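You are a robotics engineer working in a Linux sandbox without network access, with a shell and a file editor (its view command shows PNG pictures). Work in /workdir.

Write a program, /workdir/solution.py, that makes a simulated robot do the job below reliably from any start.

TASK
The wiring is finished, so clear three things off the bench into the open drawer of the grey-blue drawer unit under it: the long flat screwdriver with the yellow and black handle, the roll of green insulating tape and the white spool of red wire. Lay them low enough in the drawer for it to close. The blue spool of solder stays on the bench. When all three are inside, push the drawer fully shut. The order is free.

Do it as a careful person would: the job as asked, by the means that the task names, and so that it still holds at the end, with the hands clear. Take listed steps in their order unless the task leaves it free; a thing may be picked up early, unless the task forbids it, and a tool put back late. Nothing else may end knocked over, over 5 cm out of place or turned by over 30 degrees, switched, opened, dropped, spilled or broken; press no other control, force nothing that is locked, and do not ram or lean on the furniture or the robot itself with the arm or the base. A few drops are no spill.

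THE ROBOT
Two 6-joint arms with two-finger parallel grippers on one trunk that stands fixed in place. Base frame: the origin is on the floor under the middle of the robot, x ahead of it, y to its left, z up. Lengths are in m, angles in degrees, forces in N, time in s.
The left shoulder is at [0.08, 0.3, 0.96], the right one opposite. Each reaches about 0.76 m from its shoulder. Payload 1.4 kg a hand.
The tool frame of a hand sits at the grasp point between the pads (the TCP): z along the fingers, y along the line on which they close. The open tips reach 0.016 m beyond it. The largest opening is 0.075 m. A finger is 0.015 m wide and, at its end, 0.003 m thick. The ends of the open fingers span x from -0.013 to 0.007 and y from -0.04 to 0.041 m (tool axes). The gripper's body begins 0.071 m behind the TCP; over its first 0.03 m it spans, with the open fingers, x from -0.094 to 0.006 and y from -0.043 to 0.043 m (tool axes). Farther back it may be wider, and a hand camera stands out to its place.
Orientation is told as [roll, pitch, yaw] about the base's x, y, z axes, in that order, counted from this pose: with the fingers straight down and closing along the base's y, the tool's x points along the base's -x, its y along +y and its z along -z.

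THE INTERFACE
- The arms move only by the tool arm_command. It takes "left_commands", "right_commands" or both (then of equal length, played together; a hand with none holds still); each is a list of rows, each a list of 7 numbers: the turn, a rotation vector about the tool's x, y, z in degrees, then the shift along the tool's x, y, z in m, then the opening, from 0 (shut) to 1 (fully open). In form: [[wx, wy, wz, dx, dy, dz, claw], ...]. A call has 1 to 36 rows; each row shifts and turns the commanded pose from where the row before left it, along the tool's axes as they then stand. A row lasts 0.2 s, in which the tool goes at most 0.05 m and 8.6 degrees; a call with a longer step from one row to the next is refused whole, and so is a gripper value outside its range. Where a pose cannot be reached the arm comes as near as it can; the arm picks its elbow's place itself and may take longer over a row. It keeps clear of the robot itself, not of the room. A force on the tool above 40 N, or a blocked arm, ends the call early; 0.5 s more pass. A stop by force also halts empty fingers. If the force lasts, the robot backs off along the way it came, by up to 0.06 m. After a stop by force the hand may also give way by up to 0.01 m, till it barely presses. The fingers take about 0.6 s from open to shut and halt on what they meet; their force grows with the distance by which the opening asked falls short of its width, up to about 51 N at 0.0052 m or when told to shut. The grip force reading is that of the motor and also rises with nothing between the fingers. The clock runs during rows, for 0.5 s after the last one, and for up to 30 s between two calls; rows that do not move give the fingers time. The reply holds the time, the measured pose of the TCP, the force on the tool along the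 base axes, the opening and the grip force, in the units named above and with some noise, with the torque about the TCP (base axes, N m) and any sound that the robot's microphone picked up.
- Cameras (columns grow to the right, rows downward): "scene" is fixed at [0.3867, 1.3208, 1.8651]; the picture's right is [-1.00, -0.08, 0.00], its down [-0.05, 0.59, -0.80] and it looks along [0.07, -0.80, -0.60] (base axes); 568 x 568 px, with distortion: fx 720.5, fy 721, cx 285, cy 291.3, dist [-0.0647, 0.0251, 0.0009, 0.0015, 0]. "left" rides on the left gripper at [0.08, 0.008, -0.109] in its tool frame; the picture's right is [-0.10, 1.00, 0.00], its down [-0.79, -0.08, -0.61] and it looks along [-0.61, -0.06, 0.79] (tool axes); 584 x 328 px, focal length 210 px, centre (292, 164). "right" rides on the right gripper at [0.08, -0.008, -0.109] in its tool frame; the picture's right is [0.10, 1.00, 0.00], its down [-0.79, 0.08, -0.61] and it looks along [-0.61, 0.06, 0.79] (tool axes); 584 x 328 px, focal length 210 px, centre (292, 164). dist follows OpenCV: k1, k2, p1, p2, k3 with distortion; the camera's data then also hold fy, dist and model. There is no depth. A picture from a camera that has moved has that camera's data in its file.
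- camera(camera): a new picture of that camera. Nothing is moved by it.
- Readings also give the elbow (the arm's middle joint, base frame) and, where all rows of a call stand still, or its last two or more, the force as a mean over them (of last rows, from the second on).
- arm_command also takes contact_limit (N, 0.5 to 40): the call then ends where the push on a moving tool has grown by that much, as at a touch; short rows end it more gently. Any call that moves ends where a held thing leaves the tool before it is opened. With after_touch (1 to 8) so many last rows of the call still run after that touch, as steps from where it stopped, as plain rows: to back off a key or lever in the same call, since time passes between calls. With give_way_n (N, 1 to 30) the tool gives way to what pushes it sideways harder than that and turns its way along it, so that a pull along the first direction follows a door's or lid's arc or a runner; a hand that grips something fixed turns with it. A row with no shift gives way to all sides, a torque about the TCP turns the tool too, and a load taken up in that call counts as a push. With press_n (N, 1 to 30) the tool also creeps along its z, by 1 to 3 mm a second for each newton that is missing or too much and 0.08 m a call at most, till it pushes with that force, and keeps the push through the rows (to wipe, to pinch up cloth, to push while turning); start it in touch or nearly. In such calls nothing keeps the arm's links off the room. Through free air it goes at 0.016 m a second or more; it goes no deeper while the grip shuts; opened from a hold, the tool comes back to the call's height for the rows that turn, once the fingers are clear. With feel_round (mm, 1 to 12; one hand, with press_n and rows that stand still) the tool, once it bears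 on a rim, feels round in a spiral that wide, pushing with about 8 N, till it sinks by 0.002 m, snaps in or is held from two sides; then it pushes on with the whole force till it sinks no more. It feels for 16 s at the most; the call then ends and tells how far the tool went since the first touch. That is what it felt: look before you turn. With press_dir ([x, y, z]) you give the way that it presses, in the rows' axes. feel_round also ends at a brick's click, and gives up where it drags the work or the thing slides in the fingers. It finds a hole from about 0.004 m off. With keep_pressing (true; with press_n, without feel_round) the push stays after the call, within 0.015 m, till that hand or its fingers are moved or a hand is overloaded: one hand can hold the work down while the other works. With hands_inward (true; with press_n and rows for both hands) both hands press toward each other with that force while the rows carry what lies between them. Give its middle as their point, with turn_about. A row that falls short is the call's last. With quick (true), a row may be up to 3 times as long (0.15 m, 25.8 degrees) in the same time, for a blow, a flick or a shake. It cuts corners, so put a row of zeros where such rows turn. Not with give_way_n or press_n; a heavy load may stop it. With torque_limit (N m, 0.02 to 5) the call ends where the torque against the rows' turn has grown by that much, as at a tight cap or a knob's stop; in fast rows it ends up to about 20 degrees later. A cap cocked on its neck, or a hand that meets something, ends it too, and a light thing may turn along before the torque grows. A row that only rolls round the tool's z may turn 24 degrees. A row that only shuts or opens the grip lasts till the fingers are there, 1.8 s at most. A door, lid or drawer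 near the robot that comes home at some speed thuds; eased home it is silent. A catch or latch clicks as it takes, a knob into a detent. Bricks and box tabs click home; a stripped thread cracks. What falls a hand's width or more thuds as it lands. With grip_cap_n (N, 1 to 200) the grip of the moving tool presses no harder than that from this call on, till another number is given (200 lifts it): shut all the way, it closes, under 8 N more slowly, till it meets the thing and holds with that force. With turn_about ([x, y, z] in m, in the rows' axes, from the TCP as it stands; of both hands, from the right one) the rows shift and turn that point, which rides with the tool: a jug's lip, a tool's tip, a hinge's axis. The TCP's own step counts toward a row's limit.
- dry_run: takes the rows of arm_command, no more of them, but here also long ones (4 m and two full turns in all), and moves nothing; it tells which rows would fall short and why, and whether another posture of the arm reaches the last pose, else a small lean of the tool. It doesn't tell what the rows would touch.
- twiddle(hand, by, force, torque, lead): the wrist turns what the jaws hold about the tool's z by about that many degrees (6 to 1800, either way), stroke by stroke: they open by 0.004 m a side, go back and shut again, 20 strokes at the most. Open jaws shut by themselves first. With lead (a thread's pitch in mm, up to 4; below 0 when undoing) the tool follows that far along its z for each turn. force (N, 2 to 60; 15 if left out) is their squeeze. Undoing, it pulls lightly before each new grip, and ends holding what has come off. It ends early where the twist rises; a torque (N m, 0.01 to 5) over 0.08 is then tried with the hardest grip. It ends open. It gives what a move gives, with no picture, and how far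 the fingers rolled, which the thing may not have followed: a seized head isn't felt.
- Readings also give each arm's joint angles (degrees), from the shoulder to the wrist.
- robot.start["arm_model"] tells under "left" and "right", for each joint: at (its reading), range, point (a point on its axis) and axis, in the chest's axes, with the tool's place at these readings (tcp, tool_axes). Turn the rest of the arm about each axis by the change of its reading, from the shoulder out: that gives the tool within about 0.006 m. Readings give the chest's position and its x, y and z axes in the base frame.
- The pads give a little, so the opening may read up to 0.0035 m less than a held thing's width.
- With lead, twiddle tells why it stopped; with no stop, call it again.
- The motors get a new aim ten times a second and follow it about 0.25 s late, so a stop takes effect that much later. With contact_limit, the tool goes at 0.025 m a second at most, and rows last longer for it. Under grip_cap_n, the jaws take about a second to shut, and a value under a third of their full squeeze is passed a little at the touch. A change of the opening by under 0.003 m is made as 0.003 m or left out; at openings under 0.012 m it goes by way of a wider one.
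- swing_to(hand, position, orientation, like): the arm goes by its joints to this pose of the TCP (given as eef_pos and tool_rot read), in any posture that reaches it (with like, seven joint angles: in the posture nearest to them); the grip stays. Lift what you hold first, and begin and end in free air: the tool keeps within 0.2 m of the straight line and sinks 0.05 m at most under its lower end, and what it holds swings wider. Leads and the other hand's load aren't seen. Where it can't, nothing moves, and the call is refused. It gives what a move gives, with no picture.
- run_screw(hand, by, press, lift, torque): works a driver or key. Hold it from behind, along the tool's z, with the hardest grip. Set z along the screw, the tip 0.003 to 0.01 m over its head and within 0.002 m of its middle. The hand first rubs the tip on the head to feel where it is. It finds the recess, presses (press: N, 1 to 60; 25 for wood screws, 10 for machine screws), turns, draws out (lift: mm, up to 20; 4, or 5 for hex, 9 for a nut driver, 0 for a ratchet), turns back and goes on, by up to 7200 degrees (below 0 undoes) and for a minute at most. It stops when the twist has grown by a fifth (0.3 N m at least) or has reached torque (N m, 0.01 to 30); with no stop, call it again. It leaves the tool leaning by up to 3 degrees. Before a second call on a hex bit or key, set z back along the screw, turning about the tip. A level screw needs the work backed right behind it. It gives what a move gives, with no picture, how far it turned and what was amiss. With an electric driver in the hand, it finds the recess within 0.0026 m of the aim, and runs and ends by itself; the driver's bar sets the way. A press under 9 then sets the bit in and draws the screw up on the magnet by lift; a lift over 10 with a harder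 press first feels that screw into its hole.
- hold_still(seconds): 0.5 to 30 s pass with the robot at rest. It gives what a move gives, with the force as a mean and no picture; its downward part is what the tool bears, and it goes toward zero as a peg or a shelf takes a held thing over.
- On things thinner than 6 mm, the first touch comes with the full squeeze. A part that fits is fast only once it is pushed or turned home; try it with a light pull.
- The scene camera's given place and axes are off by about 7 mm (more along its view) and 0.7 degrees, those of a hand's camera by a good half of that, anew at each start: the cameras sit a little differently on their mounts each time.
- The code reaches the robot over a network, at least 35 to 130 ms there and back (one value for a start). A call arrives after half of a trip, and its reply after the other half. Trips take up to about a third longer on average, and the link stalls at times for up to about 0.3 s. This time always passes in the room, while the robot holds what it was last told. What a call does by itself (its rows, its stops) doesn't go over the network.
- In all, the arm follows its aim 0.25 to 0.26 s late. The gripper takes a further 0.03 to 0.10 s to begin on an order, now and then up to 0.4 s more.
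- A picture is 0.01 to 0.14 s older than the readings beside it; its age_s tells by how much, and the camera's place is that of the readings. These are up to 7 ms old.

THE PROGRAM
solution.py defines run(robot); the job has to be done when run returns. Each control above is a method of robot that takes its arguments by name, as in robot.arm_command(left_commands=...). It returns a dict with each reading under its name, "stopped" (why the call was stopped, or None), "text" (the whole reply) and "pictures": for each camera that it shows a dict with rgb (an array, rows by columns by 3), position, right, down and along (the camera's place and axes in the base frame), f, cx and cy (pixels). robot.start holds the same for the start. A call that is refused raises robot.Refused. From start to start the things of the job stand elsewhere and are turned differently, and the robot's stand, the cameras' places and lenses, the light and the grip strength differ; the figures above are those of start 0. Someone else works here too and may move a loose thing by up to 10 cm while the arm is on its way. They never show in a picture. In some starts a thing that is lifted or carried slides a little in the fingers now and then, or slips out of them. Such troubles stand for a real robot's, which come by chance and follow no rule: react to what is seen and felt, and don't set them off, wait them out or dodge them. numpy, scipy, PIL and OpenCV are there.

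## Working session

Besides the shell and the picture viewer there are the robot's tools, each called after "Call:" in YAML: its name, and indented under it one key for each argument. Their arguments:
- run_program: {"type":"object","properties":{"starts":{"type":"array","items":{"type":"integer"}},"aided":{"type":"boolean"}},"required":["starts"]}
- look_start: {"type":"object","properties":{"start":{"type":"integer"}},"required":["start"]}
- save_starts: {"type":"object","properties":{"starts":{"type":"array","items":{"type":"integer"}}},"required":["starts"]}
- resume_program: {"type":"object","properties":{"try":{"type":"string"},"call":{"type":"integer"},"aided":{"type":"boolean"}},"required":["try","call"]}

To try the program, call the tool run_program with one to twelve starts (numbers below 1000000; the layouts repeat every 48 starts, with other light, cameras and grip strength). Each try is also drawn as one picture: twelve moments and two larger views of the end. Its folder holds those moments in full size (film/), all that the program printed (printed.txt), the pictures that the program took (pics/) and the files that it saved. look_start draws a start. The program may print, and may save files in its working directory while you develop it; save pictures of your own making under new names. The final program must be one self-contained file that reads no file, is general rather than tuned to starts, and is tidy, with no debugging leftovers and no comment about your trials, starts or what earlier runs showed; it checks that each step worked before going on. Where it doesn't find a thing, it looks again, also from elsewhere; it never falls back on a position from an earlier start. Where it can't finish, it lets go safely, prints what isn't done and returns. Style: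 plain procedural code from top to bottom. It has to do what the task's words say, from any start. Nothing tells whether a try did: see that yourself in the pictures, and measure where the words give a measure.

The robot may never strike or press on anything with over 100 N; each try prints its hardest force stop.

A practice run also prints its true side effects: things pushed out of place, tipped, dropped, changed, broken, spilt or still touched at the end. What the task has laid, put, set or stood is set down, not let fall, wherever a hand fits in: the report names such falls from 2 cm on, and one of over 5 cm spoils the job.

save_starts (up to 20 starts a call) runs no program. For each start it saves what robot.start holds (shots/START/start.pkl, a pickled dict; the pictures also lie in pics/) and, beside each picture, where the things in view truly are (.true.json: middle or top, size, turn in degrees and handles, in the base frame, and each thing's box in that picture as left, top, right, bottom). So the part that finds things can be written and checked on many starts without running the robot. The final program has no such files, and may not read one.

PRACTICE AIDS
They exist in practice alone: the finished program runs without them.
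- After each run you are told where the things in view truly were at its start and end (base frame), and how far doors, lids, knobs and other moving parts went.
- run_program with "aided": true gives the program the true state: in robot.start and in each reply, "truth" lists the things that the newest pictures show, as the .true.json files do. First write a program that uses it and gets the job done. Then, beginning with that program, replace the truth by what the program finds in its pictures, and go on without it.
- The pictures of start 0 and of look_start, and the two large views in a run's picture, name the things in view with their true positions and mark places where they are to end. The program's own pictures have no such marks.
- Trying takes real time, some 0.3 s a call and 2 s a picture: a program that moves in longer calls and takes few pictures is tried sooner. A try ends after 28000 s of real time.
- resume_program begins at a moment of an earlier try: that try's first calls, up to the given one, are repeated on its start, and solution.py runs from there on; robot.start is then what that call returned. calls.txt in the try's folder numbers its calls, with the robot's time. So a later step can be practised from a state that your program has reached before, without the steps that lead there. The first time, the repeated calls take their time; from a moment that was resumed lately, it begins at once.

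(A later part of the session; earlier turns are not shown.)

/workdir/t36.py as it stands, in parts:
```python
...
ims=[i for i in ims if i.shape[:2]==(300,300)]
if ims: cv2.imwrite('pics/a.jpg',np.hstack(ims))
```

```bash
cd /workdir && sed -n 770,1105p main.py
```

```text
    """Moves the hand's aim straight up, or down for a height below 0."""
    return move(robot, world, hand, raised(world['aim'][hand], height), opening, step)


def reach(robot, world, hand, goal, step=.015, tolerance=.004):
    """Moves until the reading itself is at the goal, aiming beyond it by what the soft joints lag."""
    for _ in range(3):
        if not move(robot, world, hand, goal + np.r_[np.clip(lag(world, hand), -.02, .02), 0, 0, 0], step=step):
            return False
        if np.linalg.norm((goal - reading(world, hand))[:3]) < tolerance:
            break
    return True


def travel(robot, world, hand, goal, opening):
    """Takes an empty hand through the free air above the bench's level, after the other one has made room."""
    if world['busy'] not in (None, hand):
        park(robot, world)
    world['busy'] = hand
    for _ in range(2):
        if np.any(abs(world['aim'][hand] - reading(world, hand)) > [.035, .035, .035, 5, 5, 5]):
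            world['aim'][hand] = reading(world, hand)
        if world['aim'][hand][2] < BENCH_Z:
            move(robot, world, hand, aloft(world['aim'][hand]))
        if move(robot, world, hand, route(world, hand, aloft(goal)), opening):
            return goal[2] >= CARRY_Z or move(robot, world, hand, goal)
    return False


def resting(hand):
    return np.r_[shoulder(hand) + [.12, .26 * SIDE[hand], .03], 65 * SIDE[hand], 0, 0]


def park(robot, world):
    """Takes the hand that is at work back to the robot's side."""
    if world['busy']:
        travel(robot, world, world['busy'], resting(world['busy']), 0)
        world['busy'] = None


def carry(robot, world, hand, pose, load):
    """Takes a load to a pose: on a curve above the bench's level, else straight, and slowly near a support."""
    heights = np.array([world['aim'][hand][2], pose[2]])
    if heights.min() > BENCH_Z + .05:
        return move(robot, world, hand, route(world, hand, pose, load), step=.02)
    return move(robot, world, hand, pose, step=.025 if np.ptp(heights) > .15 else .012)


# Looking

def overview(robot):
    return prepare(robot.camera(camera='scene')['pictures']['scene'])


def look(robot, world, hand):
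    """A new view from a hand, corrected by the surest measure of its camera's mount so far."""
    picture = robot.camera(camera=hand)['pictures'][hand]
    pose, width = reading(world, hand), world['reply'][hand + '_width']
    world['mount'][hand] = max(world['mount'][hand], mount_error(picture, pose, width), key=lambda mount: mount[1])
    return hand_view(picture, pose, width, world['mount'][hand][0])


def sight(world, views, name, level=BENCH_Z):
    """Notes where a thing lies, averaged over the views that agree. Gives its state as seen, or None."""
    before = world['things'].get(name)
    fits = [locate(view, name, world['bench'], level, before) for view in views]
    best, found = max(fits, key=lambda f: f[1])
    expected = found > 0 and before is not None and shifted(name, best, before) < .045
    if found < (.4 if expected else .55 if level == BENCH_Z else .47):
        return None
    agreeing = [state for state, match in fits if match > .8 * found and np.linalg.norm((state - best)[:2]) < .07]
    best[:3] = np.mean(agreeing, 0)[:3]
    world['things'][name] = np.r_[best[:2], level, best[3], 0, 0]
    return best


def survey(robot, world):
    """Finds the furniture and the things, from up to three pairs of viewpoints. False if the furniture isn't found."""
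    for hand in SIDE:
        lift(robot, world, hand, .08, 0)
    for ahead, aside, height in ((.30, .17, .97), (.26, .08, 1.0), (.34, .26, 1.02)):
        near, wide = [], []
        for hand, side in SIDE.items():
            between = [.325, .39 * side, .98, 20 * side, 0, 0]
            move(robot, world, hand, [between, [.42, .22 * side, 1.10, -12 * side, 0, 25]])
            wide.append(look(robot, world, hand))
            move(robot, world, hand, [ahead, aside * side, height, -25 * side, 0, 0])
            near.append(look(robot, world, hand))
            move(robot, world, hand, [between, resting(hand)])
        scene = overview(robot)
        world['bench'] = find_furniture(scene, near, wide)
        if world['bench'] is not None:
            for name in FORMS:
                sight(world, [scene], name)
                sight(world, [scene] + near + wide, name)
            return True
    return False


def recheck(robot, world, hand, name):
    """Looks at a thing from where the hand is. Gives its state as seen; if it is gone, it is forgotten."""
    state = sight(world, [look(robot, world, hand)], name, world['things'][name][2])
    if state is None:
        del world['things'][name]
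    return state


def inspect(robot, world, name, spot):
    """Goes to look for a thing round a spot. True if it is seen, flat or on edge; else it is forgotten."""
    plan, form, state = plan_look(world, spot), name, None
    if plan:
        travel(robot, world, *plan, 0)
        view = look(robot, world, plan[0])
        matches = {form: locate(view, form, world['bench'], spot[2], world['things'].get(form))[1]
                   for form in FORMS[thing(name)]}
        form = max(matches, key=matches.get)
        state = sight(world, [view], form, spot[2])
    if state is None or form != name:
        world['things'].pop(name, None)
    return state is not None


def search(robot, world, name):
    """Looks for a lost thing all over the bench and the drawer, every other time with the scene camera first."""
    world['searches'][name] += 1
    if world['searches'][name] % 2:
        park(robot, world)
        if sight(world, [overview(robot)], name) is not None:
            return
    for spot in to_room(world['bench'], np.array(SEARCH_SPOTS)):
        if inspect(robot, world, name, spot):
            return


# Handling

def in_grip(world, plan):
    """Whether the fingers stand as far apart as the thing is wide."""
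    return max(plan['width'] - .012, .0015) < world['reply'][plan['hand'] + '_width'] < plan['width'] + .009


def let_go(robot, world, hand, name):
    """Opens the fingers at a thing that lies on its support, draws them back and looks at it again."""
    lift(robot, world, hand, .006, OPENING[name], step=.002)
    move(robot, world, hand, hovering(world['aim'][hand]), step=.02)
    recheck(robot, world, hand, name)


def take(robot, world, name, plan):
    """Closes in on a thing by sight and grips it. False if it has moved or the grip missed."""
    hand, planned = plan['hand'], world['things'][name]
    if not travel(robot, world, hand, hovering(plan['grasp']), plan['opening']):
        return False
    state = recheck(robot, world, hand, name)
    if state is None or shifted(name, state, planned) > .02:
        return False
    for stage, distance in enumerate((.035, 0, 0)):
        turned = 0 if name in FLAT else wrap(state[3] - planned[3])
        goal = holding(state, plan['grasp'][3:] + [turned, 0, 0], plan['hold'])
        miss = (goal - reading(world, hand))[:3] @ axes(goal)
        if stage == 2 and (np.all(abs(miss) < [.006, .004, .006]) or lag(world, hand)[2] < -.016):
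            break
        reach(robot, world, hand, backed(goal, distance), .01, .004 if distance else np.inf)
        seen = sight(world, [look(robot, world, hand)], name, planned[2])
        if (seen is None and distance) or (seen is not None and shifted(name, seen, state) > .025):
            move(robot, world, hand, hovering(goal))
            return False
        state = state if seen is None else seen
    pressed = -lag(world, hand)[2]
    if pressed > .017:
        lift(robot, world, hand, pressed - .015)
    move(robot, world, hand, world['aim'][hand], 0, grip_cap_n=GRIP_N[thing(name)])
    if in_grip(world, plan):
        return True
    let_go(robot, world, hand, name)
    return False


def pull_nearer(robot, world, name, plan):
    """Slides a thing toward the robot with the shut fingertips on its top, unless it has moved."""
    hand, planned, shift = plan['hand'], world['things'][name], plan['last'] - plan['first']
    back = level_step(bearing(hand, planned)[0], -1)
    if not travel(robot, world, hand, raised(plan['first'] + .07 * back, .07), 0):
        return
    state = recheck(robot, world, hand, name)
    if state is None or shifted(name, state, planned) > .035:
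        return
    reach(robot, world, hand, raised(plan['first'] + (state - planned) * [1, 1, .5, 0, 0, 0] + .015 * back, .03))
    state = recheck(robot, world, hand, name)
    if state is not None and shifted(name, state, planned) < .045:
        error = (state - planned) * [1, 1, 1, 0, 0, 0]
        reach(robot, world, hand, raised(plan['first'] + error, .008), .008)
        if lift(robot, world, hand, -.028, step=.006):
            move(robot, world, hand, world['aim'][hand] + shift - error * (1 - UPWARD), step=.008)
            world['things'][name] = planned + shift
        lift(robot, world, hand, .06, step=.012)
    move(robot, world, hand, raised(world['aim'][hand] + .05 * back, .04))
    state = recheck(robot, world, hand, name) if name in world['things'] else None
    if state is not None and shifted(name, state, planned) < .015:
        world['misses'][name] += 1


def draw_nearer(robot, world, name, plan):
    """Draws the screwdriver over the bench by its shaft."""
    hand, goal = plan['hand'], world['things'][name] + plan['shift']
    if take(robot, world, name, plan):
        eased = raised(reading(world, hand), .012)
        move(robot, world, hand, [eased, eased + (goal - world['things'][name]) * [1, 1, 0, 0, 0, 0]], step=.01)
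        world['things'][name] = goal
        let_go(robot, world, hand, name)


def set_down(robot, world, hand, name, pose):
    """Lowers the held thing to about a pose until it is felt to rest, lets go and lifts the hand off it."""
    reach(robot, world, hand, raised(pose, .035))
    lift(robot, world, hand, -.015, step=.006)
    free = lag(world, hand)[2]
    for _ in range(8):
        if not lift(robot, world, hand, -.005) or free - lag(world, hand)[2] > .005:
            break
    lift(robot, world, hand, .008, min(WIDTH[name] + .014, FULL_OPENING), step=.002)
    move(robot, world, hand, raised(backed(world['aim'][hand], .015), .04), step=.01)


def store(robot, world, name, plan):
    """Lays the held thing in the drawer and checks it there. If it slips out or the way is barred, the hand returns."""
    hand, way, grasp, state = plan['hand'], plan['way'], reading(world, plan['hand']), world['things'].pop(name)
    load = thing_balls(name, state)
    load[:, :3] = (load[:, :3] - grasp[:3]) @ axes(grasp)
    way_out = [hovering(grasp), aloft(hovering(grasp))] if stored(state) else [raised(backed(grasp, .03), .042)]
    stops = way_out + list(way[:3])
    for k, pose in enumerate(stops):
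        if not (carry(robot, world, hand, pose, load) and in_grip(world, plan)):
            for passed in reversed(stops[:k]):
                carry(robot, world, hand, passed, load)
            if in_grip(world, plan):
                set_down(robot, world, hand, name, grasp)
            move(robot, world, hand, hovering(grasp), OPENING[name], step=.015)
            sight(world, [look(robot, world, hand)], name, state[2])
            return
    set_down(robot, world, hand, name, way[3])
    world['things'][name] = plan['state']
    views = [look(robot, world, hand)]
    move(robot, world, hand, way[1], step=.015)
    views.append(look(robot, world, hand))
    if sight(world, views, name, FLOOR_Z) is not None or inspect(robot, world, name, plan['state'][:3]):
        world['laid'].add(thing(name))


def lay_again(robot, world, name):
    """Takes up a thing that has fallen into the drawer and lays it down. Where no hand fits in, it stays as it lies."""
    plan = best_storing(world, name)
    world['retakes'][thing(name)] += 1
    if plan is None or world['retakes'][thing(name)] > RETRIES:
        world['laid'].add(thing(name))
    elif take(robot, world, name, plan):
        store(robot, world, name, plan)


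def clear_one(robot, world, names):
    """Stores the thing that is easiest to store, or else brings one nearer, or else takes a closer look at them."""
    plans = {name: best_storing(world, name) for name in names}
    merits = {name: plan['score'] + .002 * world['pulls'][name] for name, plan in plans.items() if plan}
    easiest = max(merits, key=merits.get, default=None)
    if easiest is None or merits[easiest] < GOOD_PLAN:
        for name in sorted(names, key=lambda name: world['pulls'][name] // 4):
            ways = [name == 'screwdriver' and plan_draw(world, name), name in FORMS and plan_pull(world, name)]
            plan = max(filter(None, ways), key=lambda plan: plan['hand'] == world['busy'], default=None)
            if plan:
                world['pulls'][name] += 1
                bring_nearer = draw_nearer if 'grasp' in plan else pull_nearer
                bring_nearer(robot, world, name, plan)
                return
    if easiest is None:
        world['impasses'] += 1
        for name in names:
            inspect(robot, world, name, world['things'][name][:3])
    elif take(robot, world, easiest, plans[easiest]):
        store(robot, world, easiest, plans[easiest])


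def shut_drawer(robot, world, hands):
    """Pushes the drawer until it goes no farther. True if its catch clicked or it stands where a shut drawer does."""
    plan, inward = plan_push(world, hands), level_step(world['bench'][3], 1)
    if plan is None or not travel(robot, world, plan['hand'], plan['start'], 0):
        return False
    hand, clicked, usual_lag = plan['hand'], False, .02
    if reach(robot, world, hand, plan['start']):
        stroke = line(plan['first'], plan['last'] - .02 * inward, 8)
        creep = stroke[-1] + np.outer(np.arange(1, 19) * .005, inward)
        for pose in [*stroke, *creep]:
            before = reading(world, hand)
            going = move(robot, world, hand, pose, step=.008)
            clicked = clicked or 'click' in world['reply']['text']
            behind, stalled = lag(world, hand) @ inward[:3], (reading(world, hand) - before) @ inward < .002
            if not going or behind > .07 or (stalled and (clicked or behind > usual_lag + .02)):
                break
            if not stalled:
                usual_lag = max(usual_lag, min(behind, .04))
    short = (plan['last'] - reading(world, hand)) @ inward
    move(robot, world, hand, plan['start'], step=.02)
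    return clicked or short < .012


# The job

def run(robot):
    world = dict(reply=robot.start, busy=None, claw=dict.fromkeys(SIDE, 1),
                 mount=dict.fromkeys(SIDE, (np.zeros(3), .4)), things={}, laid=set(),
                 pulls=Counter(), misses=Counter(), searches=Counter(), retakes=Counter(), impasses=0)
    world['aim'] = {hand: reading(world, hand) for hand in SIDE}
    if not survey(robot, world):
        print('Not done: the drawer was not found, so nothing was moved.')
        return

    for _ in range(ROUNDS):
        known = [thing(name) for name in world['things']]
        lost = [name for name in FORMS if name not in known and world['searches'][name] < RETRIES]
        for name in lost:
            search(robot, world, name)
        waiting = [name for name in world['things'] if thing(name) not in world['laid']]
        fallen = [name for name in waiting if stored(world['things'][name])]
        if fallen:
            lay_again(robot, world, fallen[0])
        elif waiting and world['impasses'] < RETRIES:
            clear_one(robot, world, waiting)
        elif not lost:
            break

    inside = [thing(name) for name, state in world['things'].items() if stored(state)]
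    missing = [name for name in FORMS if name not in inside]
    if missing:
        print('Not done: the drawer stays open, as it lacks the ' + ' and the '.join(missing) + '.')
    elif not any(shut_drawer(robot, world, hands) for hands in (SIDE, ['right'], ['left'])):
        print('Not done: all three things are in the drawer, but it did not shut fully.')
    park(robot, world)
```

```bash
cd /workdir && cp main.py solution.py && cp main.py main_v1.py && awk 'length>120' solution.py | wc -l && cat mc.py && cat harness.py && ls
```

```text
0
# whole-job planning with the real loop and mocked, noisy actions
exec(open("dv.py").read())
import sys
rng=np.random.default_rng(int(sys.argv[1]));o=[];nudge={}
def disturb(w,n):
    if nudge.pop(n,0):
        for _ in range(50):
            a=rng.uniform(0,360);st=w['things'][n]+level_step(a,rng.uniform(.04,.10))+[0,0,0,rng.uniform(-20,20),0,0]
            B=thing_balls(n,st);x=to_bench(w['bench'],B[:,:3]);c=to_bench(w['bench'],st[:3])
            if gap(B,obstacles(w,n)[0])>.005 and c[0]>.285 and c[1]>-.29 and min(bearing(h,st)[1] for h in SIDE)<.77: w['things'][n]=st;o.append('moved');return True
def take(r,w,n,p):
    w['busy']=p['hand'];return not disturb(w,n)
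def store(r,w,n,p):
    w['things'][n]=p['state']+rng.normal(0,1,6)*[.006,.006,0,3,0,0];w['laid'].add(n);o.append(f"S{n[:2]}{p['score']*1000:.0f}")
def pull_nearer(r,w,n,p):
    w['busy']=p['hand']
    if disturb(w,n): return
    x=p['last']-p['first']
    if n=='screwdriver': x=x*min(.5,.04/np.linalg.norm(x))
    w['things'][n]=w['things'][n]+x*rng.uniform(.8,1)+rng.normal(0,1,6)*[.005,.005,0,4,0,0];o.append('P'+n[:2])
def draw_nearer(r,w,n,p):
    if take(r,w,n,p): w['things'][n]=w['things'][n]+p['shift']+rng.normal(0,1,6)*[.005,.005,0,4,0,0];o.append('W')
t0=time.time();cnt=0
for s in itertools.cycle(range(int(sys.argv[1])%2,48,2)):
    if time.time()-t0>float(sys.argv[2]): break
    w=true_world(s);w.update(aim={h:resting(h) for h in SIDE},laid=set(),impasses=0,pulls=Counter(),misses=Counter());o=[];cnt+=1
    w['bench']=w['bench']+rng.normal(0,1,6)*[.008,.008,0,1,0,0]
    for n in FORMS: w['things'][n]=w['things'][n]+rng.normal(0,1,6)*[.006,.006,0,2,0,0]
    nudge={list(FORMS)[rng.integers(3)]:1}
    inspect=lambda *a:True
    for _ in range(20):
        names=[n for n in w['things'] if n not in w['laid']]
        if not names or w['impasses']: break
        clear_one(None,w,names)
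    ok=not names and plan_push(w,SIDE)
    if not ok or len(o)>9 or any(x[0]=='S' and int(x[3:])<8 for x in o): print(s,'ok' if ok else 'STUCK '+str(names),' '.join(o),flush=True)
    if not ok: pickle.dump(w,open(f'stuck_{sys.argv[1]}_{cnt}.pkl','wb'))
print(cnt,'jobs')


# ---------------- development harness
import pickle, time, traceback
_L=[];_T=[];_depth=[0];_W=[None];_truth={}
_N={'tape':'insulating tape','spool':'spool of red wire','screwdriver':'flat screwdriver'}
def _f(x):
    if isinstance(x,np.ndarray):
        if x.shape==(6,): return '['+' '.join(f'{v:.3f}' for v in x[:3])+' '+' '.join(f'{v:.0f}' for v in x[3:])+']'
        return str(x.round(3).tolist()) if x.size<7 else f'<{x.shape}>'
    if isinstance(x,dict): return '' if 'aim' in x else 'view' if 'tones' in x else '{'+' '.join(f'{k}:{_f(v)}' for k,v in x.items())+'}'
    if isinstance(x,(float,np.floating)): return f'{x:.3f}'
    if isinstance(x,(list,tuple)): return '('+','.join(_f(v) for v in x[:5])+')'
    return '' if isinstance(x,_Proxy) else str(x)
def _log(s): _T.append('  '*_depth[0]+s)
class _Proxy:
    def __init__(s,r): s._r=r;s.start=r.start;s.Refused=r.Refused;s.n=0
    def __getattr__(s,name):
        def call(**kw):
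            r=getattr(s._r,name)(**kw);s.n+=1
            for t in r.get('truth') or []: _truth[t['name']]=t
            if name=='camera':
                c=kw['camera'];_L.append((f'{len(_L)} {_stack[-1]}',c,dict(pictures=r['pictures'],truth=r.get('truth') or [],reading={k:v for k,v in _W[0]['reply'].items() if k not in('pictures','text')})));_log(f'#{s.n} picture {len(_L)-1} {c}')
            elif name!='dry_run':
                h=kw.get('hand') or ('left' if 'left_commands' in kw else 'right');s.last=(h,r)
                extra=[l for l in r['text'].split('\n') if not l.startswith(('time_s','left_','right_','chest')) and 'joints allow' not in l and 'stops so far' not in l]
                if extra: _log(f'#{s.n} >> {extra}')
            return r
        return call
_stack=['run']
def _wrap(name,quiet=False):
    g=globals()[name]
    def w(*a,**k):
        for x in a:
            if isinstance(x,dict) and 'aim' in x: _W[0]=x
        if not quiet: _log(f'{name} '+' '.join(filter(None,map(_f,a))));_depth[0]+=1;_stack.append(name+' '+' '.join(x for x in a if isinstance(x,str)))
        t=time.process_time()
        try: r=g(*a,**k)
        finally:
            if not quiet: _depth[0]-=1;_stack.pop()
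        if name in('move','set_fingers'):
            W,h=a[1],a[2];rp=W['reply'];d=reading(W,h)-W['aim'][h]
            _log(f"#{a[0].n} t{rp['time_s']} {h[0]} {name[:4]} {_f(W['aim'][h])} off {(d[:3]*1000).round().astype(int).tolist()} {d[3:].round().astype(int).tolist()} F{np.round(rp[h+'_force']).astype(int).tolist()} w{rp[h+'_width']*1000:.1f} g{rp[h+'_grasp_force']:.0f} elb{rp[h+'_joint angles'][3]:.0f}"+('' if r in(True,None) else ' STOPPED'))
        elif name=='locate':
            tr=_truth.get(_N[thing(a[1])]);e=''
            if tr and r[0] is not None:
                c=np.array(tr['handles'][0] if 'handles' in tr else tr['centre']);c[2]=.85 if tr['centre'][2]>.7 else .503;e=f" err {((r[0][:3]-c)*1000).round().astype(int).tolist()}"+(f" {wrap(r[0][3]-tr['yaw']):.0f}" if 'handles' in tr else '')+(f" tilt{tr['tilt']}" if tr['tilt'] else '')
            if r[1]>.3: _log(f'see {a[1]} {_f(r)}{e}')
        elif quiet: _log(f'{name} '+' '.join(x for x in a if isinstance(x,str))+f' -> {_f(r)} ({time.process_time()-t:.1f}s)')
        else: _log(f'-> {_f(r)}')
        return r
    globals()[name]=w
for _n in ('move','locate','best_storing','plan_pull','plan_draw','plan_push'): _wrap(_n,True)
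for _n in ('survey','take','store','pull_nearer','shut_drawer','park','search','inspect','draw_nearer','set_down','lay_again'):
    if _n in globals(): _wrap(_n)
_run=run
def run(robot):
    try: _run(_Proxy(robot))
    except Exception: _log(traceback.format_exc());print(traceback.format_exc()[-600:])
    finally:
        if _W[0]: _log('bench '+_f(_W[0].get('bench'))+' mount '+_f(_W[0]['mount']))
        open('trace.txt','w').write('\n'.join(_T)+'\n');pickle.dump(_L,open('log.pkl','wb'))
act_old.py
after.txt
along0.pkl
along1.pkl
bak1
before.txt
brief.sh
common.py
devlib.py
drop.py
dv.py
e1.py
eq.py
exp.py
fit0.py
flip.pkl
grip0.py
harness.py
k1.py
kin.py
m2.txt
main.py
main_v1.py
mc.py
mk.sh
mkdrop.sh
o0.txt
o1.txt
old_main.py
osc.py
p1.py
p2.py
p3.py
p4.py
p5.py
p6.py
p7.py
pick.py
pics
pulls.py
runs
seg.sh
sh2.py
sh3.py
sh4.py
shots
showlog.py
solution.py
st1.py
start0
sub.py
summ.py
t1.py
t2.py
t20.py
t21.py
t22.py
t23.py
t24.py
t25.py
t3.py
t30.py
t31.py
t32.py
t33.py
t34.py
t35.py
t36.py
t37.py
t4.py
t5.py
t6.py
t7.py
t8.py
tab.py
tab2.py
tr.sh
```

Call:
run_program:
  starts: [500,501,502,503,504,505,506,507,508,509,510,511]

```text
start 500: the program ran to its end; ended at 196 s after 120 calls; force stops 0; side effects: none; picture: runs/028_start500/film.png
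truly, at the start (base frame, m): flat screwdriver middle [0.588, 0.002, 0.865], turned -77.0 degrees; second drawer inside top [0.548, -0.07, 0.503], turned -90.0 degrees; insulating tape middle [0.6, 0.279, 0.859], turned -137.0 degrees; spool of red wire middle [0.767, -0.298, 0.864], turned -110.0 degrees; second drawer middle [0.491, -0.07, 0.511], slid to 0.25 (shut 0.0, open 0.395); new brass piezo disc middle [0.805, 0.17, 0.85], turned -90.0 degrees
truly, at the end (base frame, m): flat screwdriver middle [0.745, -0.105, 0.518], turned -78.0 degrees; insulating tape middle [0.674, 0.03, 0.512], turned 127.0 degrees; second drawer middle [0.741, -0.07, 0.511], slid to -0.0 (shut 0.0, open 0.395)
truly, parts that move: second drawer slides from 0 (shut) to 395 (open) mm: 250 at the start, -0 to 250 on the way, -0 at the end; top drawer slides from 0 (shut) to 395 (open) mm: 0 at the start, 0 to 0 on the way, 0 at the end; third drawer slides from 0 (shut) to 395 (open) mm: 0 at the start, 0 to 0 on the way, 0 at the end; bottom drawer slides from 0 (shut) to 395 (open) mm: 0 at the start, 0 to 0 on the way, 0 at the end; glue gun trigger turns from 0 (shut) to 24 (open) degrees: -0 at the start, -0 to -0 on the way, -0 at the end; fume fan switch turns from -12 (shut) to 12 (open) degrees: -12 at the start, -12 to -12 on the way, -12 at the end; amplifier gain knob turns from 0 (shut) to 270 (open) degrees: 0 at the start, 0 to 0 on the way, 0 at the end

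start 501: the program ran to its end; ended at 206 s after 113 calls; force stops 0; side effects: none; picture: runs/028_start501/film.png
truly, at the start (base frame, m): flat screwdriver middle [0.618, 0.009, 0.865], turned -73.0 degrees; second drawer inside top [0.598, -0.07, 0.503], turned -90.0 degrees; insulating tape middle [0.609, 0.296, 0.859], turned 106.0 degrees; spool of red wire middle [0.669, -0.227, 0.864], turned -104.0 degrees; second drawer middle [0.541, -0.07, 0.511], slid to 0.25 (shut 0.0, open 0.395)
truly, at the end (base frame, m): flat screwdriver middle [0.775, -0.106, 0.518], turned -77.0 degrees; second drawer inside top [0.848, -0.07, 0.503], turned -90.0 degrees; insulating tape middle [0.717, 0.033, 0.512], turned 9.0 degrees; spool of red wire middle [0.72, -0.179, 0.517], turned -20.0 degrees; second drawer middle [0.791, -0.07, 0.511], slid to -0.0 (shut 0.0, open 0.395)
truly, parts that move: second drawer slides from 0 (shut) to 395 (open) mm: 250 at the start, -0 to 250 on the way, -0 at the end; top drawer slides from 0 (shut) to 395 (open) mm: 0 at the start, 0 to 0 on the way, 0 at the end; third drawer slides from 0 (shut) to 395 (open) mm: 0 at the start, 0 to 0 on the way, 0 at the end; bottom drawer slides from 0 (shut) to 395 (open) mm: 0 at the start, 0 to 0 on the way, 0 at the end; glue gun trigger turns from 0 (shut) to 24 (open) degrees: -0 at the start, -0 to -0 on the way, -0 at the end; amplifier power key slides from 0 (shut) to 1 (open) mm: -0 at the start, -0 to -0 on the way, -0 at the end

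start 502: the program ran to its end; ended at 216 s after 132 calls; force stops 0; side effects: none; picture: runs/028_start502/film.png
truly, at the start (base frame, m): flat screwdriver middle [0.633, -0.031, 0.865], turned -171.0 degrees; second drawer inside top [0.548, -0.07, 0.503], turned -90.0 degrees; insulating tape middle [0.608, 0.186, 0.859], turned 113.0 degrees; spool of red wire middle [0.721, -0.191, 0.864], turned -24.0 degrees; second drawer middle [0.491, -0.07, 0.511], slid to 0.25 (shut 0.0, open 0.395); new brass piezo disc middle [0.805, 0.17, 0.85], turned -90.0 degrees
truly, at the end (base frame, m): insulating tape middle [0.688, 0.036, 0.512], turned 26.0 degrees; second drawer middle [0.741, -0.07, 0.511], slid to -0.0 (shut 0.0, open 0.395)
truly, parts that move: second drawer slides from 0 (shut) to 395 (open) mm: 250 at the start, -0 to 250 on the way, -0 at the end; top drawer slides from 0 (shut) to 395 (open) mm: 0 at the start, 0 to 0 on the way, 0 at the end; amplifier power key slides from 0 (shut) to 1 (open) mm: -0 at the start, -0 to -0 on the way, -0 at the end; third drawer slides from 0 (shut) to 395 (open) mm: 0 at the start, 0 to 0 on the way, 0 at the end; bottom drawer slides from 0 (shut) to 395 (open) mm: 0 at the start, 0 to 0 on the way, 0 at the end; glue gun trigger turns from 0 (shut) to 24 (open) degrees: -0 at the start, -0 to -0 on the way, -0 at the end; amplifier gain knob turns from 0 (shut) to 270 (open) degrees: 0 at the start, 0 to 0 on the way, 0 at the end

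start 503: the program ran to its end; ended at 215 s after 119 calls; force stops 0; side effects: none; picture: runs/028_start503/film.png
truly, at the start (base frame, m): flat screwdriver middle [0.64, 0.023, 0.865], turned -82.0 degrees; second drawer inside top [0.548, -0.12, 0.503], turned -90.0 degrees; insulating tape middle [0.653, 0.223, 0.859], turned 100.0 degrees; spool of red wire middle [0.664, -0.234, 0.864], turned -100.0 degrees; second drawer middle [0.491, -0.12, 0.511], slid to 0.25 (shut 0.0, open 0.395); new brass piezo disc middle [0.805, 0.12, 0.85], turned -90.0 degrees
truly, at the end (base frame, m): flat screwdriver middle [0.748, -0.152, 0.518], turned -69.0 degrees; insulating tape middle [0.686, -0.007, 0.512], turned 11.0 degrees; spool of red wire middle [0.684, -0.221, 0.517], turned -21.0 degrees; second drawer middle [0.741, -0.12, 0.511], slid to -0.0 (shut 0.0, open 0.395)
truly, parts that move: second drawer slides from 0 (shut) to 395 (open) mm: 250 at the start, -0 to 250 on the way, -0 at the end; top drawer slides from 0 (shut) to 395 (open) mm: 0 at the start, 0 to 0 on the way, 0 at the end; third drawer slides from 0 (shut) to 395 (open) mm: 0 at the start, 0 to 0 on the way, 0 at the end; bottom drawer slides from 0 (shut) to 395 (open) mm: 0 at the start, 0 to 0 on the way, 0 at the end; glue gun trigger turns from 0 (shut) to 24 (open) degrees: -0 at the start, -0 to -0 on the way, -0 at the end; amplifier gain knob turns from 0 (shut) to 270 (open) degrees: 0 at the start, 0 to 0 on the way, 0 at the end

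start 504: the program ran to its end; ended at 253 s after 145 calls; force stops 0; side effects: none; picture: runs/028_start504/film.png
truly, at the start (base frame, m): flat screwdriver middle [0.688, -0.11, 0.865], turned -18.0 degrees; second drawer inside top [0.548, -0.07, 0.503], turned -90.0 degrees; insulating tape middle [0.712, 0.12, 0.859], turned -124.0 degrees; spool of red wire middle [0.632, -0.325, 0.864], turned -52.0 degrees; second drawer middle [0.491, -0.07, 0.511], slid to 0.25 (shut 0.0, open 0.395); new brass piezo disc middle [0.805, 0.17, 0.85], turned -90.0 degrees
truly, at the end (base frame, m): insulating tape middle [0.678, 0.029, 0.512], turned 155.0 degrees; spool of red wire middle [0.675, -0.181, 0.517], turned 37.0 degrees; second drawer middle [0.741, -0.07, 0.511], slid to -0.0 (shut 0.0, open 0.395)
truly, parts that move: second drawer slides from 0 (shut) to 395 (open) mm: 250 at the start, 0 to 250.2 on the way, -0 at the end; glue gun trigger turns from 0 (shut) to 24 (open) degrees: -0 at the start, -0 to -0 on the way, -0 at the end; top drawer slides from 0 (shut) to 395 (open) mm: 0 at the start, 0 to 0 on the way, 0 at the end; third drawer slides from 0 (shut) to 395 (open) mm: 0 at the start, 0 to 0 on the way, 0 at the end; bottom drawer slides from 0 (shut) to 395 (open) mm: 0 at the start, 0 to 0 on the way, 0 at the end; amplifier power key slides from 0 (shut) to 1 (open) mm: -0 at the start, -0 to -0 on the way, -0 at the end; amplifier gain knob turns from 0 (shut) to 270 (open) degrees: 0 at the start, 0 to 0 on the way, 0 at the end

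start 505: the program ran to its end; ended at 539 s after 243 calls; force stops 0; side effects: none; picture: runs/028_start505/film.png
truly, at the start (base frame, m): flat screwdriver middle [0.674, 0.048, 0.865], turned -103.0 degrees; second drawer inside top [0.548, -0.02, 0.503], turned -90.0 degrees; insulating tape middle [0.726, 0.343, 0.859], turned -43.0 degrees; spool of red wire middle [0.703, -0.217, 0.864], turned -153.0 degrees; second drawer middle [0.491, -0.02, 0.511], slid to 0.25 (shut 0.0, open 0.395); new brass piezo disc middle [0.805, 0.22, 0.85], turned -90.0 degrees
truly, at the end (base frame, m): flat screwdriver middle [0.699, -0.049, 0.51], turned -73.0 degrees; spool of red wire middle [0.675, -0.119, 0.532], turned 97.0 degrees; second drawer middle [0.741, -0.02, 0.511], slid to -0.0 (shut 0.0, open 0.395)
truly, parts that move: second drawer slides from 0 (shut) to 395 (open) mm: 250 at the start, 0 to 250 on the way, -0 at the end; top drawer slides from 0 (shut) to 395 (open) mm: 0 at the start, 0 to 0 on the way, 0 at the end; third drawer slides from 0 (shut) to 395 (open) mm: 0 at the start, 0 to 0 on the way, 0 at the end; bottom drawer slides from 0 (shut) to 395 (open) mm: 0 at the start, 0 to 0 on the way, 0 at the end; glue gun trigger turns from 0 (shut) to 24 (open) degrees: -0 at the start, -0 to -0 on the way, -0 at the end; amplifier gain knob turns from 0 (shut) to 270 (open) degrees: 0 at the start, 0 to 0 on the way, 0 at the end; fume fan switch turns from -12 (shut) to 12 (open) degrees: -12 at the start, -12 to -12 on the way, -12 at the end; amplifier power key slides from 0 (shut) to 1 (open) mm: -0 at the start, -0 to -0 on the way, -0 at the end

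start 506: the program ran to its end; ended at 199 s after 123 calls; force stops 0; side effects: none; picture: runs/028_start506/film.png
truly, at the start (base frame, m): flat screwdriver middle [0.602, 0.099, 0.865], turned 172.0 degrees; second drawer inside top [0.498, -0.07, 0.503], turned -90.0 degrees; insulating tape middle [0.51, 0.261, 0.859], turned 74.0 degrees; spool of red wire middle [0.645, -0.329, 0.864], turned 6.0 degrees; second drawer middle [0.441, -0.07, 0.511], slid to 0.25 (shut 0.0, open 0.395); new brass piezo disc middle [0.755, 0.17, 0.85], turned -90.0 degrees
truly, at the end (base frame, m): flat screwdriver middle [0.644, -0.042, 0.518], turned 56.0 degrees; spool of red wire middle [0.627, -0.191, 0.517], turned 95.0 degrees; second drawer middle [0.691, -0.07, 0.511], slid to -0.0 (shut 0.0, open 0.395)
truly, parts that move: second drawer slides from 0 (shut) to 395 (open) mm: 250 at the start, 0 to 250 on the way, -0 at the end; top drawer slides from 0 (shut) to 395 (open) mm: 0 at the start, 0 to 0 on the way, 0 at the end; third drawer slides from 0 (shut) to 395 (open) mm: 0 at the start, 0 to 0 on the way, 0 at the end; bottom drawer slides from 0 (shut) to 395 (open) mm: 0 at the start, 0 to 0 on the way, 0 at the end; glue gun trigger turns from 0 (shut) to 24 (open) degrees: -0 at the start, -0 to -0 on the way, -0 at the end; fume fan switch turns from -12 (shut) to 12 (open) degrees: -12 at the start, -12 to -12 on the way, -12 at the end; amplifier gain knob turns from 0 (shut) to 270 (open) degrees: 0 at the start, 0 to 0 on the way, 0 at the end

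start 507: the program ran to its end; ended at 222 s after 132 calls; force stops 0; side effects: none; picture: runs/028_start507/film.png
truly, at the start (base frame, m): flat screwdriver middle [0.569, -0.011, 0.865], turned -95.0 degrees; second drawer inside top [0.498, -0.12, 0.503], turned -90.0 degrees; insulating tape middle [0.684, 0.123, 0.859], turned 104.0 degrees; spool of red wire middle [0.706, -0.185, 0.864], turned -118.0 degrees; second drawer middle [0.441, -0.12, 0.511], slid to 0.25 (shut 0.0, open 0.395); new brass piezo disc middle [0.755, 0.12, 0.85], turned -90.0 degrees; top drawer middle [0.691, -0.12, 0.616], slid to 0.0 (shut 0.0, open 0.395); glue stick in the gun middle [0.842, -0.325, 0.865], turned -170.0 degrees
truly, at the end (base frame, m): flat screwdriver middle [0.693, -0.136, 0.518], turned -89.0 degrees; insulating tape middle [0.631, 0.008, 0.512], turned 20.0 degrees; second drawer middle [0.691, -0.12, 0.511], slid to -0.0 (shut 0.0, open 0.395)
truly, parts that move: second drawer slides from 0 (shut) to 395 (open) mm: 250 at the start, 0 to 250 on the way, -0 at the end; top drawer slides from 0 (shut) to 395 (open) mm: 0 at the start, 0 to 0 on the way, 0 at the end; amplifier power key slides from 0 (shut) to 1 (open) mm: -0 at the start, -0 to -0 on the way, -0 at the end; amplifier gain knob turns from 0 (shut) to 270 (open) degrees: 0 at the start, 0 to 0 on the way, 0 at the end; glue gun trigger turns from 0 (shut) to 24 (open) degrees: -0 at the start, -0 to -0 on the way, -0 at the end; third drawer slides from 0 (shut) to 395 (open) mm: 0 at the start, 0 to 0 on the way, 0 at the end; bottom drawer slides from 0 (shut) to 395 (open) mm: 0 at the start, 0 to 0 on the way, 0 at the end

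start 508: the program ran to its end; ended at 214 s after 126 calls; force stops 0; side effects: none; picture: runs/028_start508/film.png
truly, at the start (base frame, m): flat screwdriver middle [0.667, -0.141, 0.865], turned -131.0 degrees; second drawer inside top [0.548, -0.12, 0.503], turned -90.0 degrees; insulating tape middle [0.69, 0.252, 0.859], turned 114.0 degrees; spool of red wire middle [0.651, -0.288, 0.864], turned -2.0 degrees; second drawer middle [0.491, -0.12, 0.511], slid to 0.25 (shut 0.0, open 0.395); new brass piezo disc middle [0.805, 0.12, 0.85], turned -90.0 degrees
truly, at the end (base frame, m): insulating tape middle [0.67, -0.008, 0.512], turned 9.0 degrees; spool of red wire middle [0.676, -0.219, 0.517], turned 92.0 degrees; second drawer middle [0.741, -0.12, 0.511], slid to -0.0 (shut 0.0, open 0.395)
truly, parts that move: second drawer slides from 0 (shut) to 395 (open) mm: 250 at the start, -0 to 250.1 on the way, -0 at the end; glue gun trigger turns from 0 (shut) to 24 (open) degrees: -0 at the start, -0 to -0 on the way, -0 at the end; top drawer slides from 0 (shut) to 395 (open) mm: 0 at the start, 0 to 0 on the way, 0 at the end; amplifier gain knob turns from 0 (shut) to 270 (open) degrees: 0 at the start, 0 to 0 on the way, 0 at the end; third drawer slides from 0 (shut) to 395 (open) mm: 0 at the start, 0 to 0 on the way, 0 at the end; bottom drawer slides from 0 (shut) to 395 (open) mm: 0 at the start, 0 to 0 on the way, 0 at the end

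start 509: the program ran to its end; ended at 214 s after 118 calls; force stops 0; side effects: none; picture: runs/028_start509/film.png
truly, at the start (base frame, m): flat screwdriver middle [0.579, 0.134, 0.865], turned 100.0 degrees; second drawer inside top [0.548, -0.02, 0.503], turned -90.0 degrees; insulating tape middle [0.681, 0.121, 0.859], turned -173.0 degrees; spool of red wire middle [0.678, -0.212, 0.864], turned -62.0 degrees; second drawer middle [0.491, -0.02, 0.511], slid to 0.25 (shut 0.0, open 0.395); new brass piezo disc middle [0.805, 0.22, 0.85], turned -90.0 degrees
truly, at the end (base frame, m): flat screwdriver middle [0.712, 0.013, 0.518], turned 62.0 degrees; insulating tape middle [0.671, 0.088, 0.512], turned 120.0 degrees; spool of red wire middle [0.687, -0.152, 0.517], turned 19.0 degrees; second drawer middle [0.741, -0.02, 0.511], slid to -0.0 (shut 0.0, open 0.395)
truly, parts that move: second drawer slides from 0 (shut) to 395 (open) mm: 250 at the start, 0 to 250 on the way, -0 at the end; top drawer slides from 0 (shut) to 395 (open) mm: 0 at the start, 0 to 0 on the way, 0 at the end; amplifier power key slides from 0 (shut) to 1 (open) mm: -0 at the start, -0 to -0 on the way, -0 at the end; glue gun trigger turns from 0 (shut) to 24 (open) degrees: -0 at the start, -0 to -0 on the way, -0 at the end; third drawer slides from 0 (shut) to 395 (open) mm: 0 at the start, 0 to 0 on the way, 0 at the end; bottom drawer slides from 0 (shut) to 395 (open) mm: 0 at the start, 0 to 0 on the way, 0 at the end; amplifier gain knob turns from 0 (shut) to 270 (open) degrees: 0 at the start, 0 to 0 on the way, 0 at the end; fume fan switch turns from -12 (shut) to 12 (open) degrees: -12 at the start, -12 to -12 on the way, -12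 at the end

start 510: the program ran to its end; ended at 246 s after 152 calls; force stops 0; side effects: none; picture: runs/028_start510/film.png
truly, at the start (base frame, m): flat screwdriver middle [0.662, -0.088, 0.865], turned -142.0 degrees; second drawer inside top [0.598, -0.12, 0.503], turned -90.0 degrees; insulating tape middle [0.75, 0.289, 0.859], turned 82.0 degrees; spool of red wire middle [0.814, -0.251, 0.864], turned -119.0 degrees; second drawer middle [0.541, -0.12, 0.511], slid to 0.25 (shut 0.0, open 0.395)
truly, at the end (base frame, m): insulating tape middle [0.727, -0.017, 0.512], turned -2.0 degrees; second drawer middle [0.791, -0.12, 0.511], slid to -0.0 (shut 0.0, open 0.395)
truly, parts that move: second drawer slides from 0 (shut) to 395 (open) mm: 250 at the start, -0 to 250.1 on the way, -0 at the end; top drawer slides from 0 (shut) to 395 (open) mm: 0 at the start, 0 to 0 on the way, 0 at the end; third drawer slides from 0 (shut) to 395 (open) mm: 0 at the start, 0 to 0 on the way, 0 at the end; bottom drawer slides from 0 (shut) to 395 (open) mm: 0 at the start, 0 to 0 on the way, 0 at the end; glue gun trigger turns from 0 (shut) to 24 (open) degrees: -0 at the start, -0 to -0 on the way, -0 at the end; amplifier gain knob turns from 0 (shut) to 270 (open) degrees: 0 at the start, 0 to 0 on the way, 0 at the end; fume fan switch turns from -12 (shut) to 12 (open) degrees: -12 at the start, -12 to -12 on the way, -12 at the end

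start 511: the program ran to its end; ended at 214 s after 126 calls; force stops 0; side effects: none; picture: runs/028_start511/film.png
truly, at the start (base frame, m): flat screwdriver middle [0.678, -0.045, 0.865], turned -87.0 degrees; second drawer inside top [0.548, -0.07, 0.503], turned -90.0 degrees; insulating tape middle [0.581, 0.266, 0.859], turned 79.0 degrees; spool of red wire middle [0.62, -0.254, 0.864], turned -54.0 degrees; second drawer middle [0.491, -0.07, 0.511], slid to 0.25 (shut 0.0, open 0.395); new brass piezo disc middle [0.805, 0.17, 0.85], turned -90.0 degrees
truly, at the end (base frame, m): flat screwdriver middle [0.761, -0.118, 0.518], turned -75.0 degrees; insulating tape middle [0.677, 0.018, 0.512], turned -21.0 degrees; spool of red wire middle [0.68, -0.176, 0.517], turned 33.0 degrees; second drawer middle [0.741, -0.07, 0.511], slid to -0.0 (shut 0.0, open 0.395)
truly, parts that move: second drawer slides from 0 (shut) to 395 (open) mm: 250 at the start, 0 to 250.1 on the way, -0 at the end; top drawer slides from 0 (shut) to 395 (open) mm: 0 at the start, 0 to 0 on the way, 0 at the end; third drawer slides from 0 (shut) to 395 (open) mm: 0 at the start, 0 to 0 on the way, 0 at the end; bottom drawer slides from 0 (shut) to 395 (open) mm: 0 at the start, 0 to 0 on the way, 0 at the end; glue gun trigger turns from 0 (shut) to 24 (open) degrees: -0 at the start, -0 to -0 on the way, -0 at the end; amplifier gain knob turns from 0 (shut) to 270 (open) degrees: 0 at the start, 0 to 0 on the way, 0 at the end
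```

View /workdir/runs/028_start505/film.png

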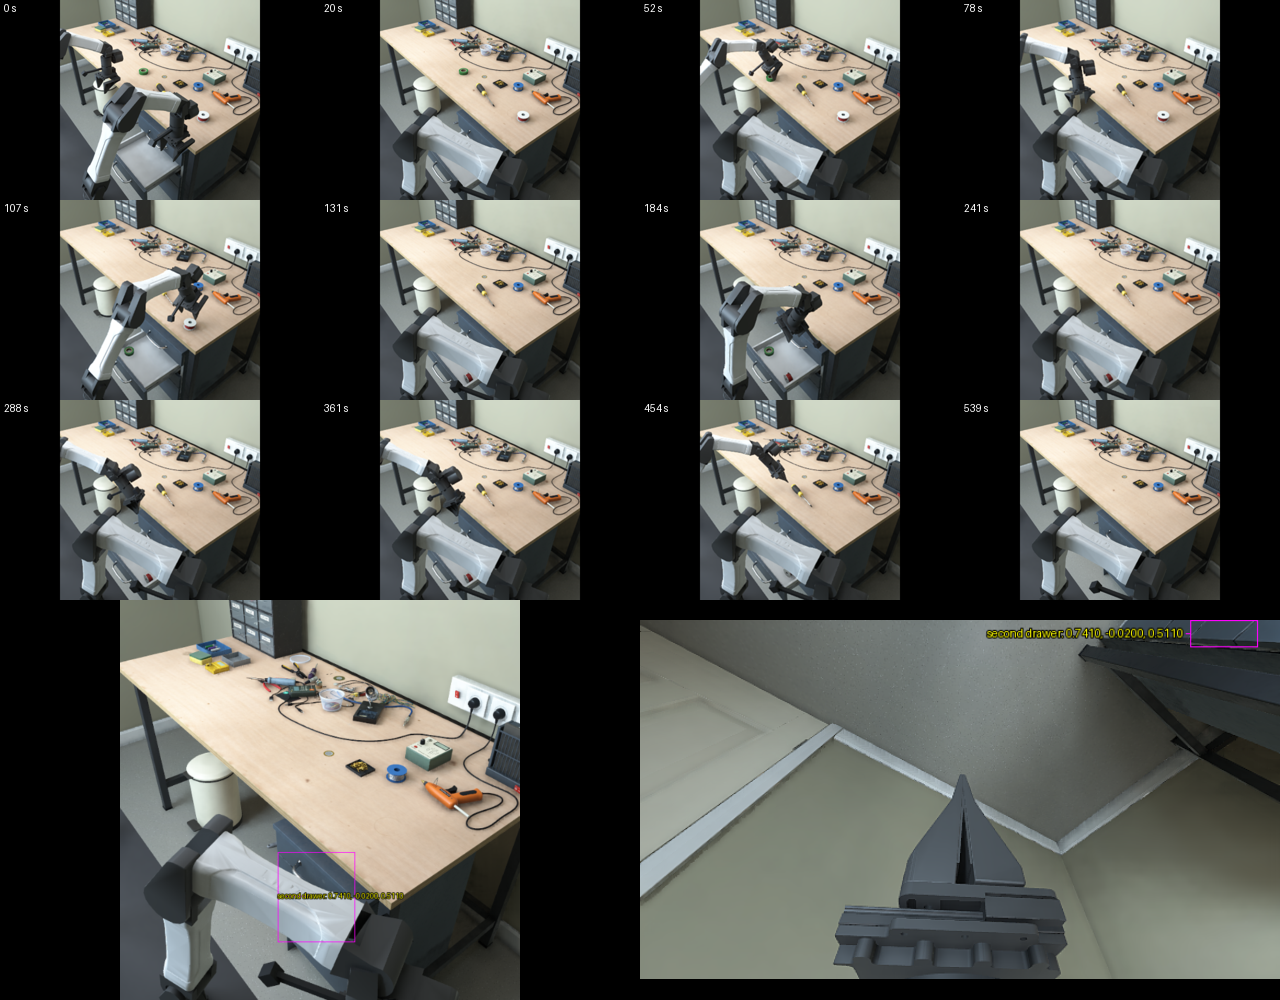

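```bash
cd /workdir && ls runs/028_start505 runs/028_start505/pics | head -120; cat runs/028_start505/printed.txt; head -5 runs/028_start505/calls.txt; for s in 500 501 502 503 504 506 507 508 509 510 511; do echo $s $(wc -c < runs/028_start$s/printed.txt); done
```

```text
runs/028_start505:
calls.txt
film
film.png
pics
printed.txt
solution.py

runs/028_start505/pics:
000_left.json
000_left.png
000_right.json
000_right.png
000_scene.json
000_scene.png
005_left.json
005_left.png
007_left.json
007_left.png
011_right.json
011_right.png
014_right.json
014_right.png
016_scene.json
016_scene.png
019_left.json
019_left.png
021_left.json
021_left.png
028_left.json
028_left.png
031_left.json
031_left.png
033_left.json
033_left.png
035_left.json
035_left.png
053_left.json
053_left.png
055_left.json
055_left.png
061_right.json
061_right.png
065_right.json
065_right.png
072_right.json
072_right.png
075_right.json
075_right.png
077_right.json
077_right.png
079_right.json
079_right.png
089_right.json
089_right.png
092_scene.json
092_scene.png
094_left.json
094_left.png
097_left.json
097_left.png
101_right.json
101_right.png
106_left.json
106_left.png
113_right.json
113_right.png
118_left.json
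118_left.png
120_left.json
120_left.png
124_right.json
124_right.png
129_left.json
129_left.png
135_right.json
135_right.png
139_scene.json
139_scene.png
141_left.json
141_left.png
143_left.json
143_left.png
147_right.json
147_right.png
152_left.json
152_left.png
158_right.json
158_right.png
163_left.json
163_left.png
165_left.json
165_left.png
169_right.json
169_right.png
173_left.json
173_left.png
179_right.json
179_right.png
184_right.json
184_right.png
186_right.json
186_right.png
188_right.json
188_right.png
190_right.json
190_right.png
210_right.json
210_right.png
212_right.json
212_right.png
217_left.json
217_left.png
220_left.json
220_left.png
226_left.json
226_left.png
229_left.json
229_left.png
231_left.json
1 1.2 s arm_command
2 2.3 s arm_command
3 5.5 s arm_command
4 5.5 s camera
5 7.6 s arm_command
500 0
501 0
502 0
503 0
504 0
506 0
507 0
508 0
509 0
510 0
511 0
```

```bash
cd /workdir && sed -n 76,112p runs/028_start505/calls.txt | tr '\n' ';'; cat > sheet.py <<'E'
import sys,cv2,numpy as np,glob
run=sys.argv[1];ims=[]
for k in sys.argv[2:]:
    f=glob.glob(f'runs/{run}/pics/{int(k):03d}_*.png')[0];im=cv2.imread(f)
    im=cv2.convertScaleAbs(im,alpha=np.clip(190/(np.percentile(im,97)+1),1,3))
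    if im.shape[0]>400: im=cv2.resize(im,(328,328));im=cv2.copyMakeBorder(im,0,0,128,128,0)
    cv2.putText(im,f.split('/')[-1],(5,20),0,.6,(0,255,255),2);ims.append(im)
while len(ims)%3: ims.append(0*ims[0])
cv2.imwrite('pics/a.jpg',np.vstack([np.hstack(ims[i:i+3]) for i in range(0,len(ims),3)]))
E
python sheet.py 028_start505 77 79 89 94 97 101 106 113 118 120 124 129
```

```text
76 136.6 s camera;77 139.3 s arm_command;78 139.4 s camera;79 144.8 s arm_command;80 149.3 s arm_command;81 149.4 s camera;82 153.9 s arm_command;83 160.4 s arm_command;84 163.1 s arm_command;85 163.2 s camera;86 171.1 s arm_command;87 177.6 s arm_command;88 183.7 s arm_command;89 186.2 s arm_command;90 186.3 s camera;91 189.1 s arm_command;92 195.2 s arm_command;93 200.7 s arm_command;94 200.7 s camera;95 203.4 s arm_command;96 203.5 s camera;97 208.8 s arm_command;98 213.3 s arm_command;99 213.3 s camera;100 217.9 s arm_command;101 224.4 s arm_command;102 227.1 s arm_command;103 227.2 s camera;104 234.6 s arm_command;105 241.1 s arm_command;106 247.2 s arm_command;107 249.8 s arm_command;108 249.8 s camera;109 252.6 s arm_command;110 258.8 s arm_command;111 258.8 s camera;112 264.4 s arm_command;
```

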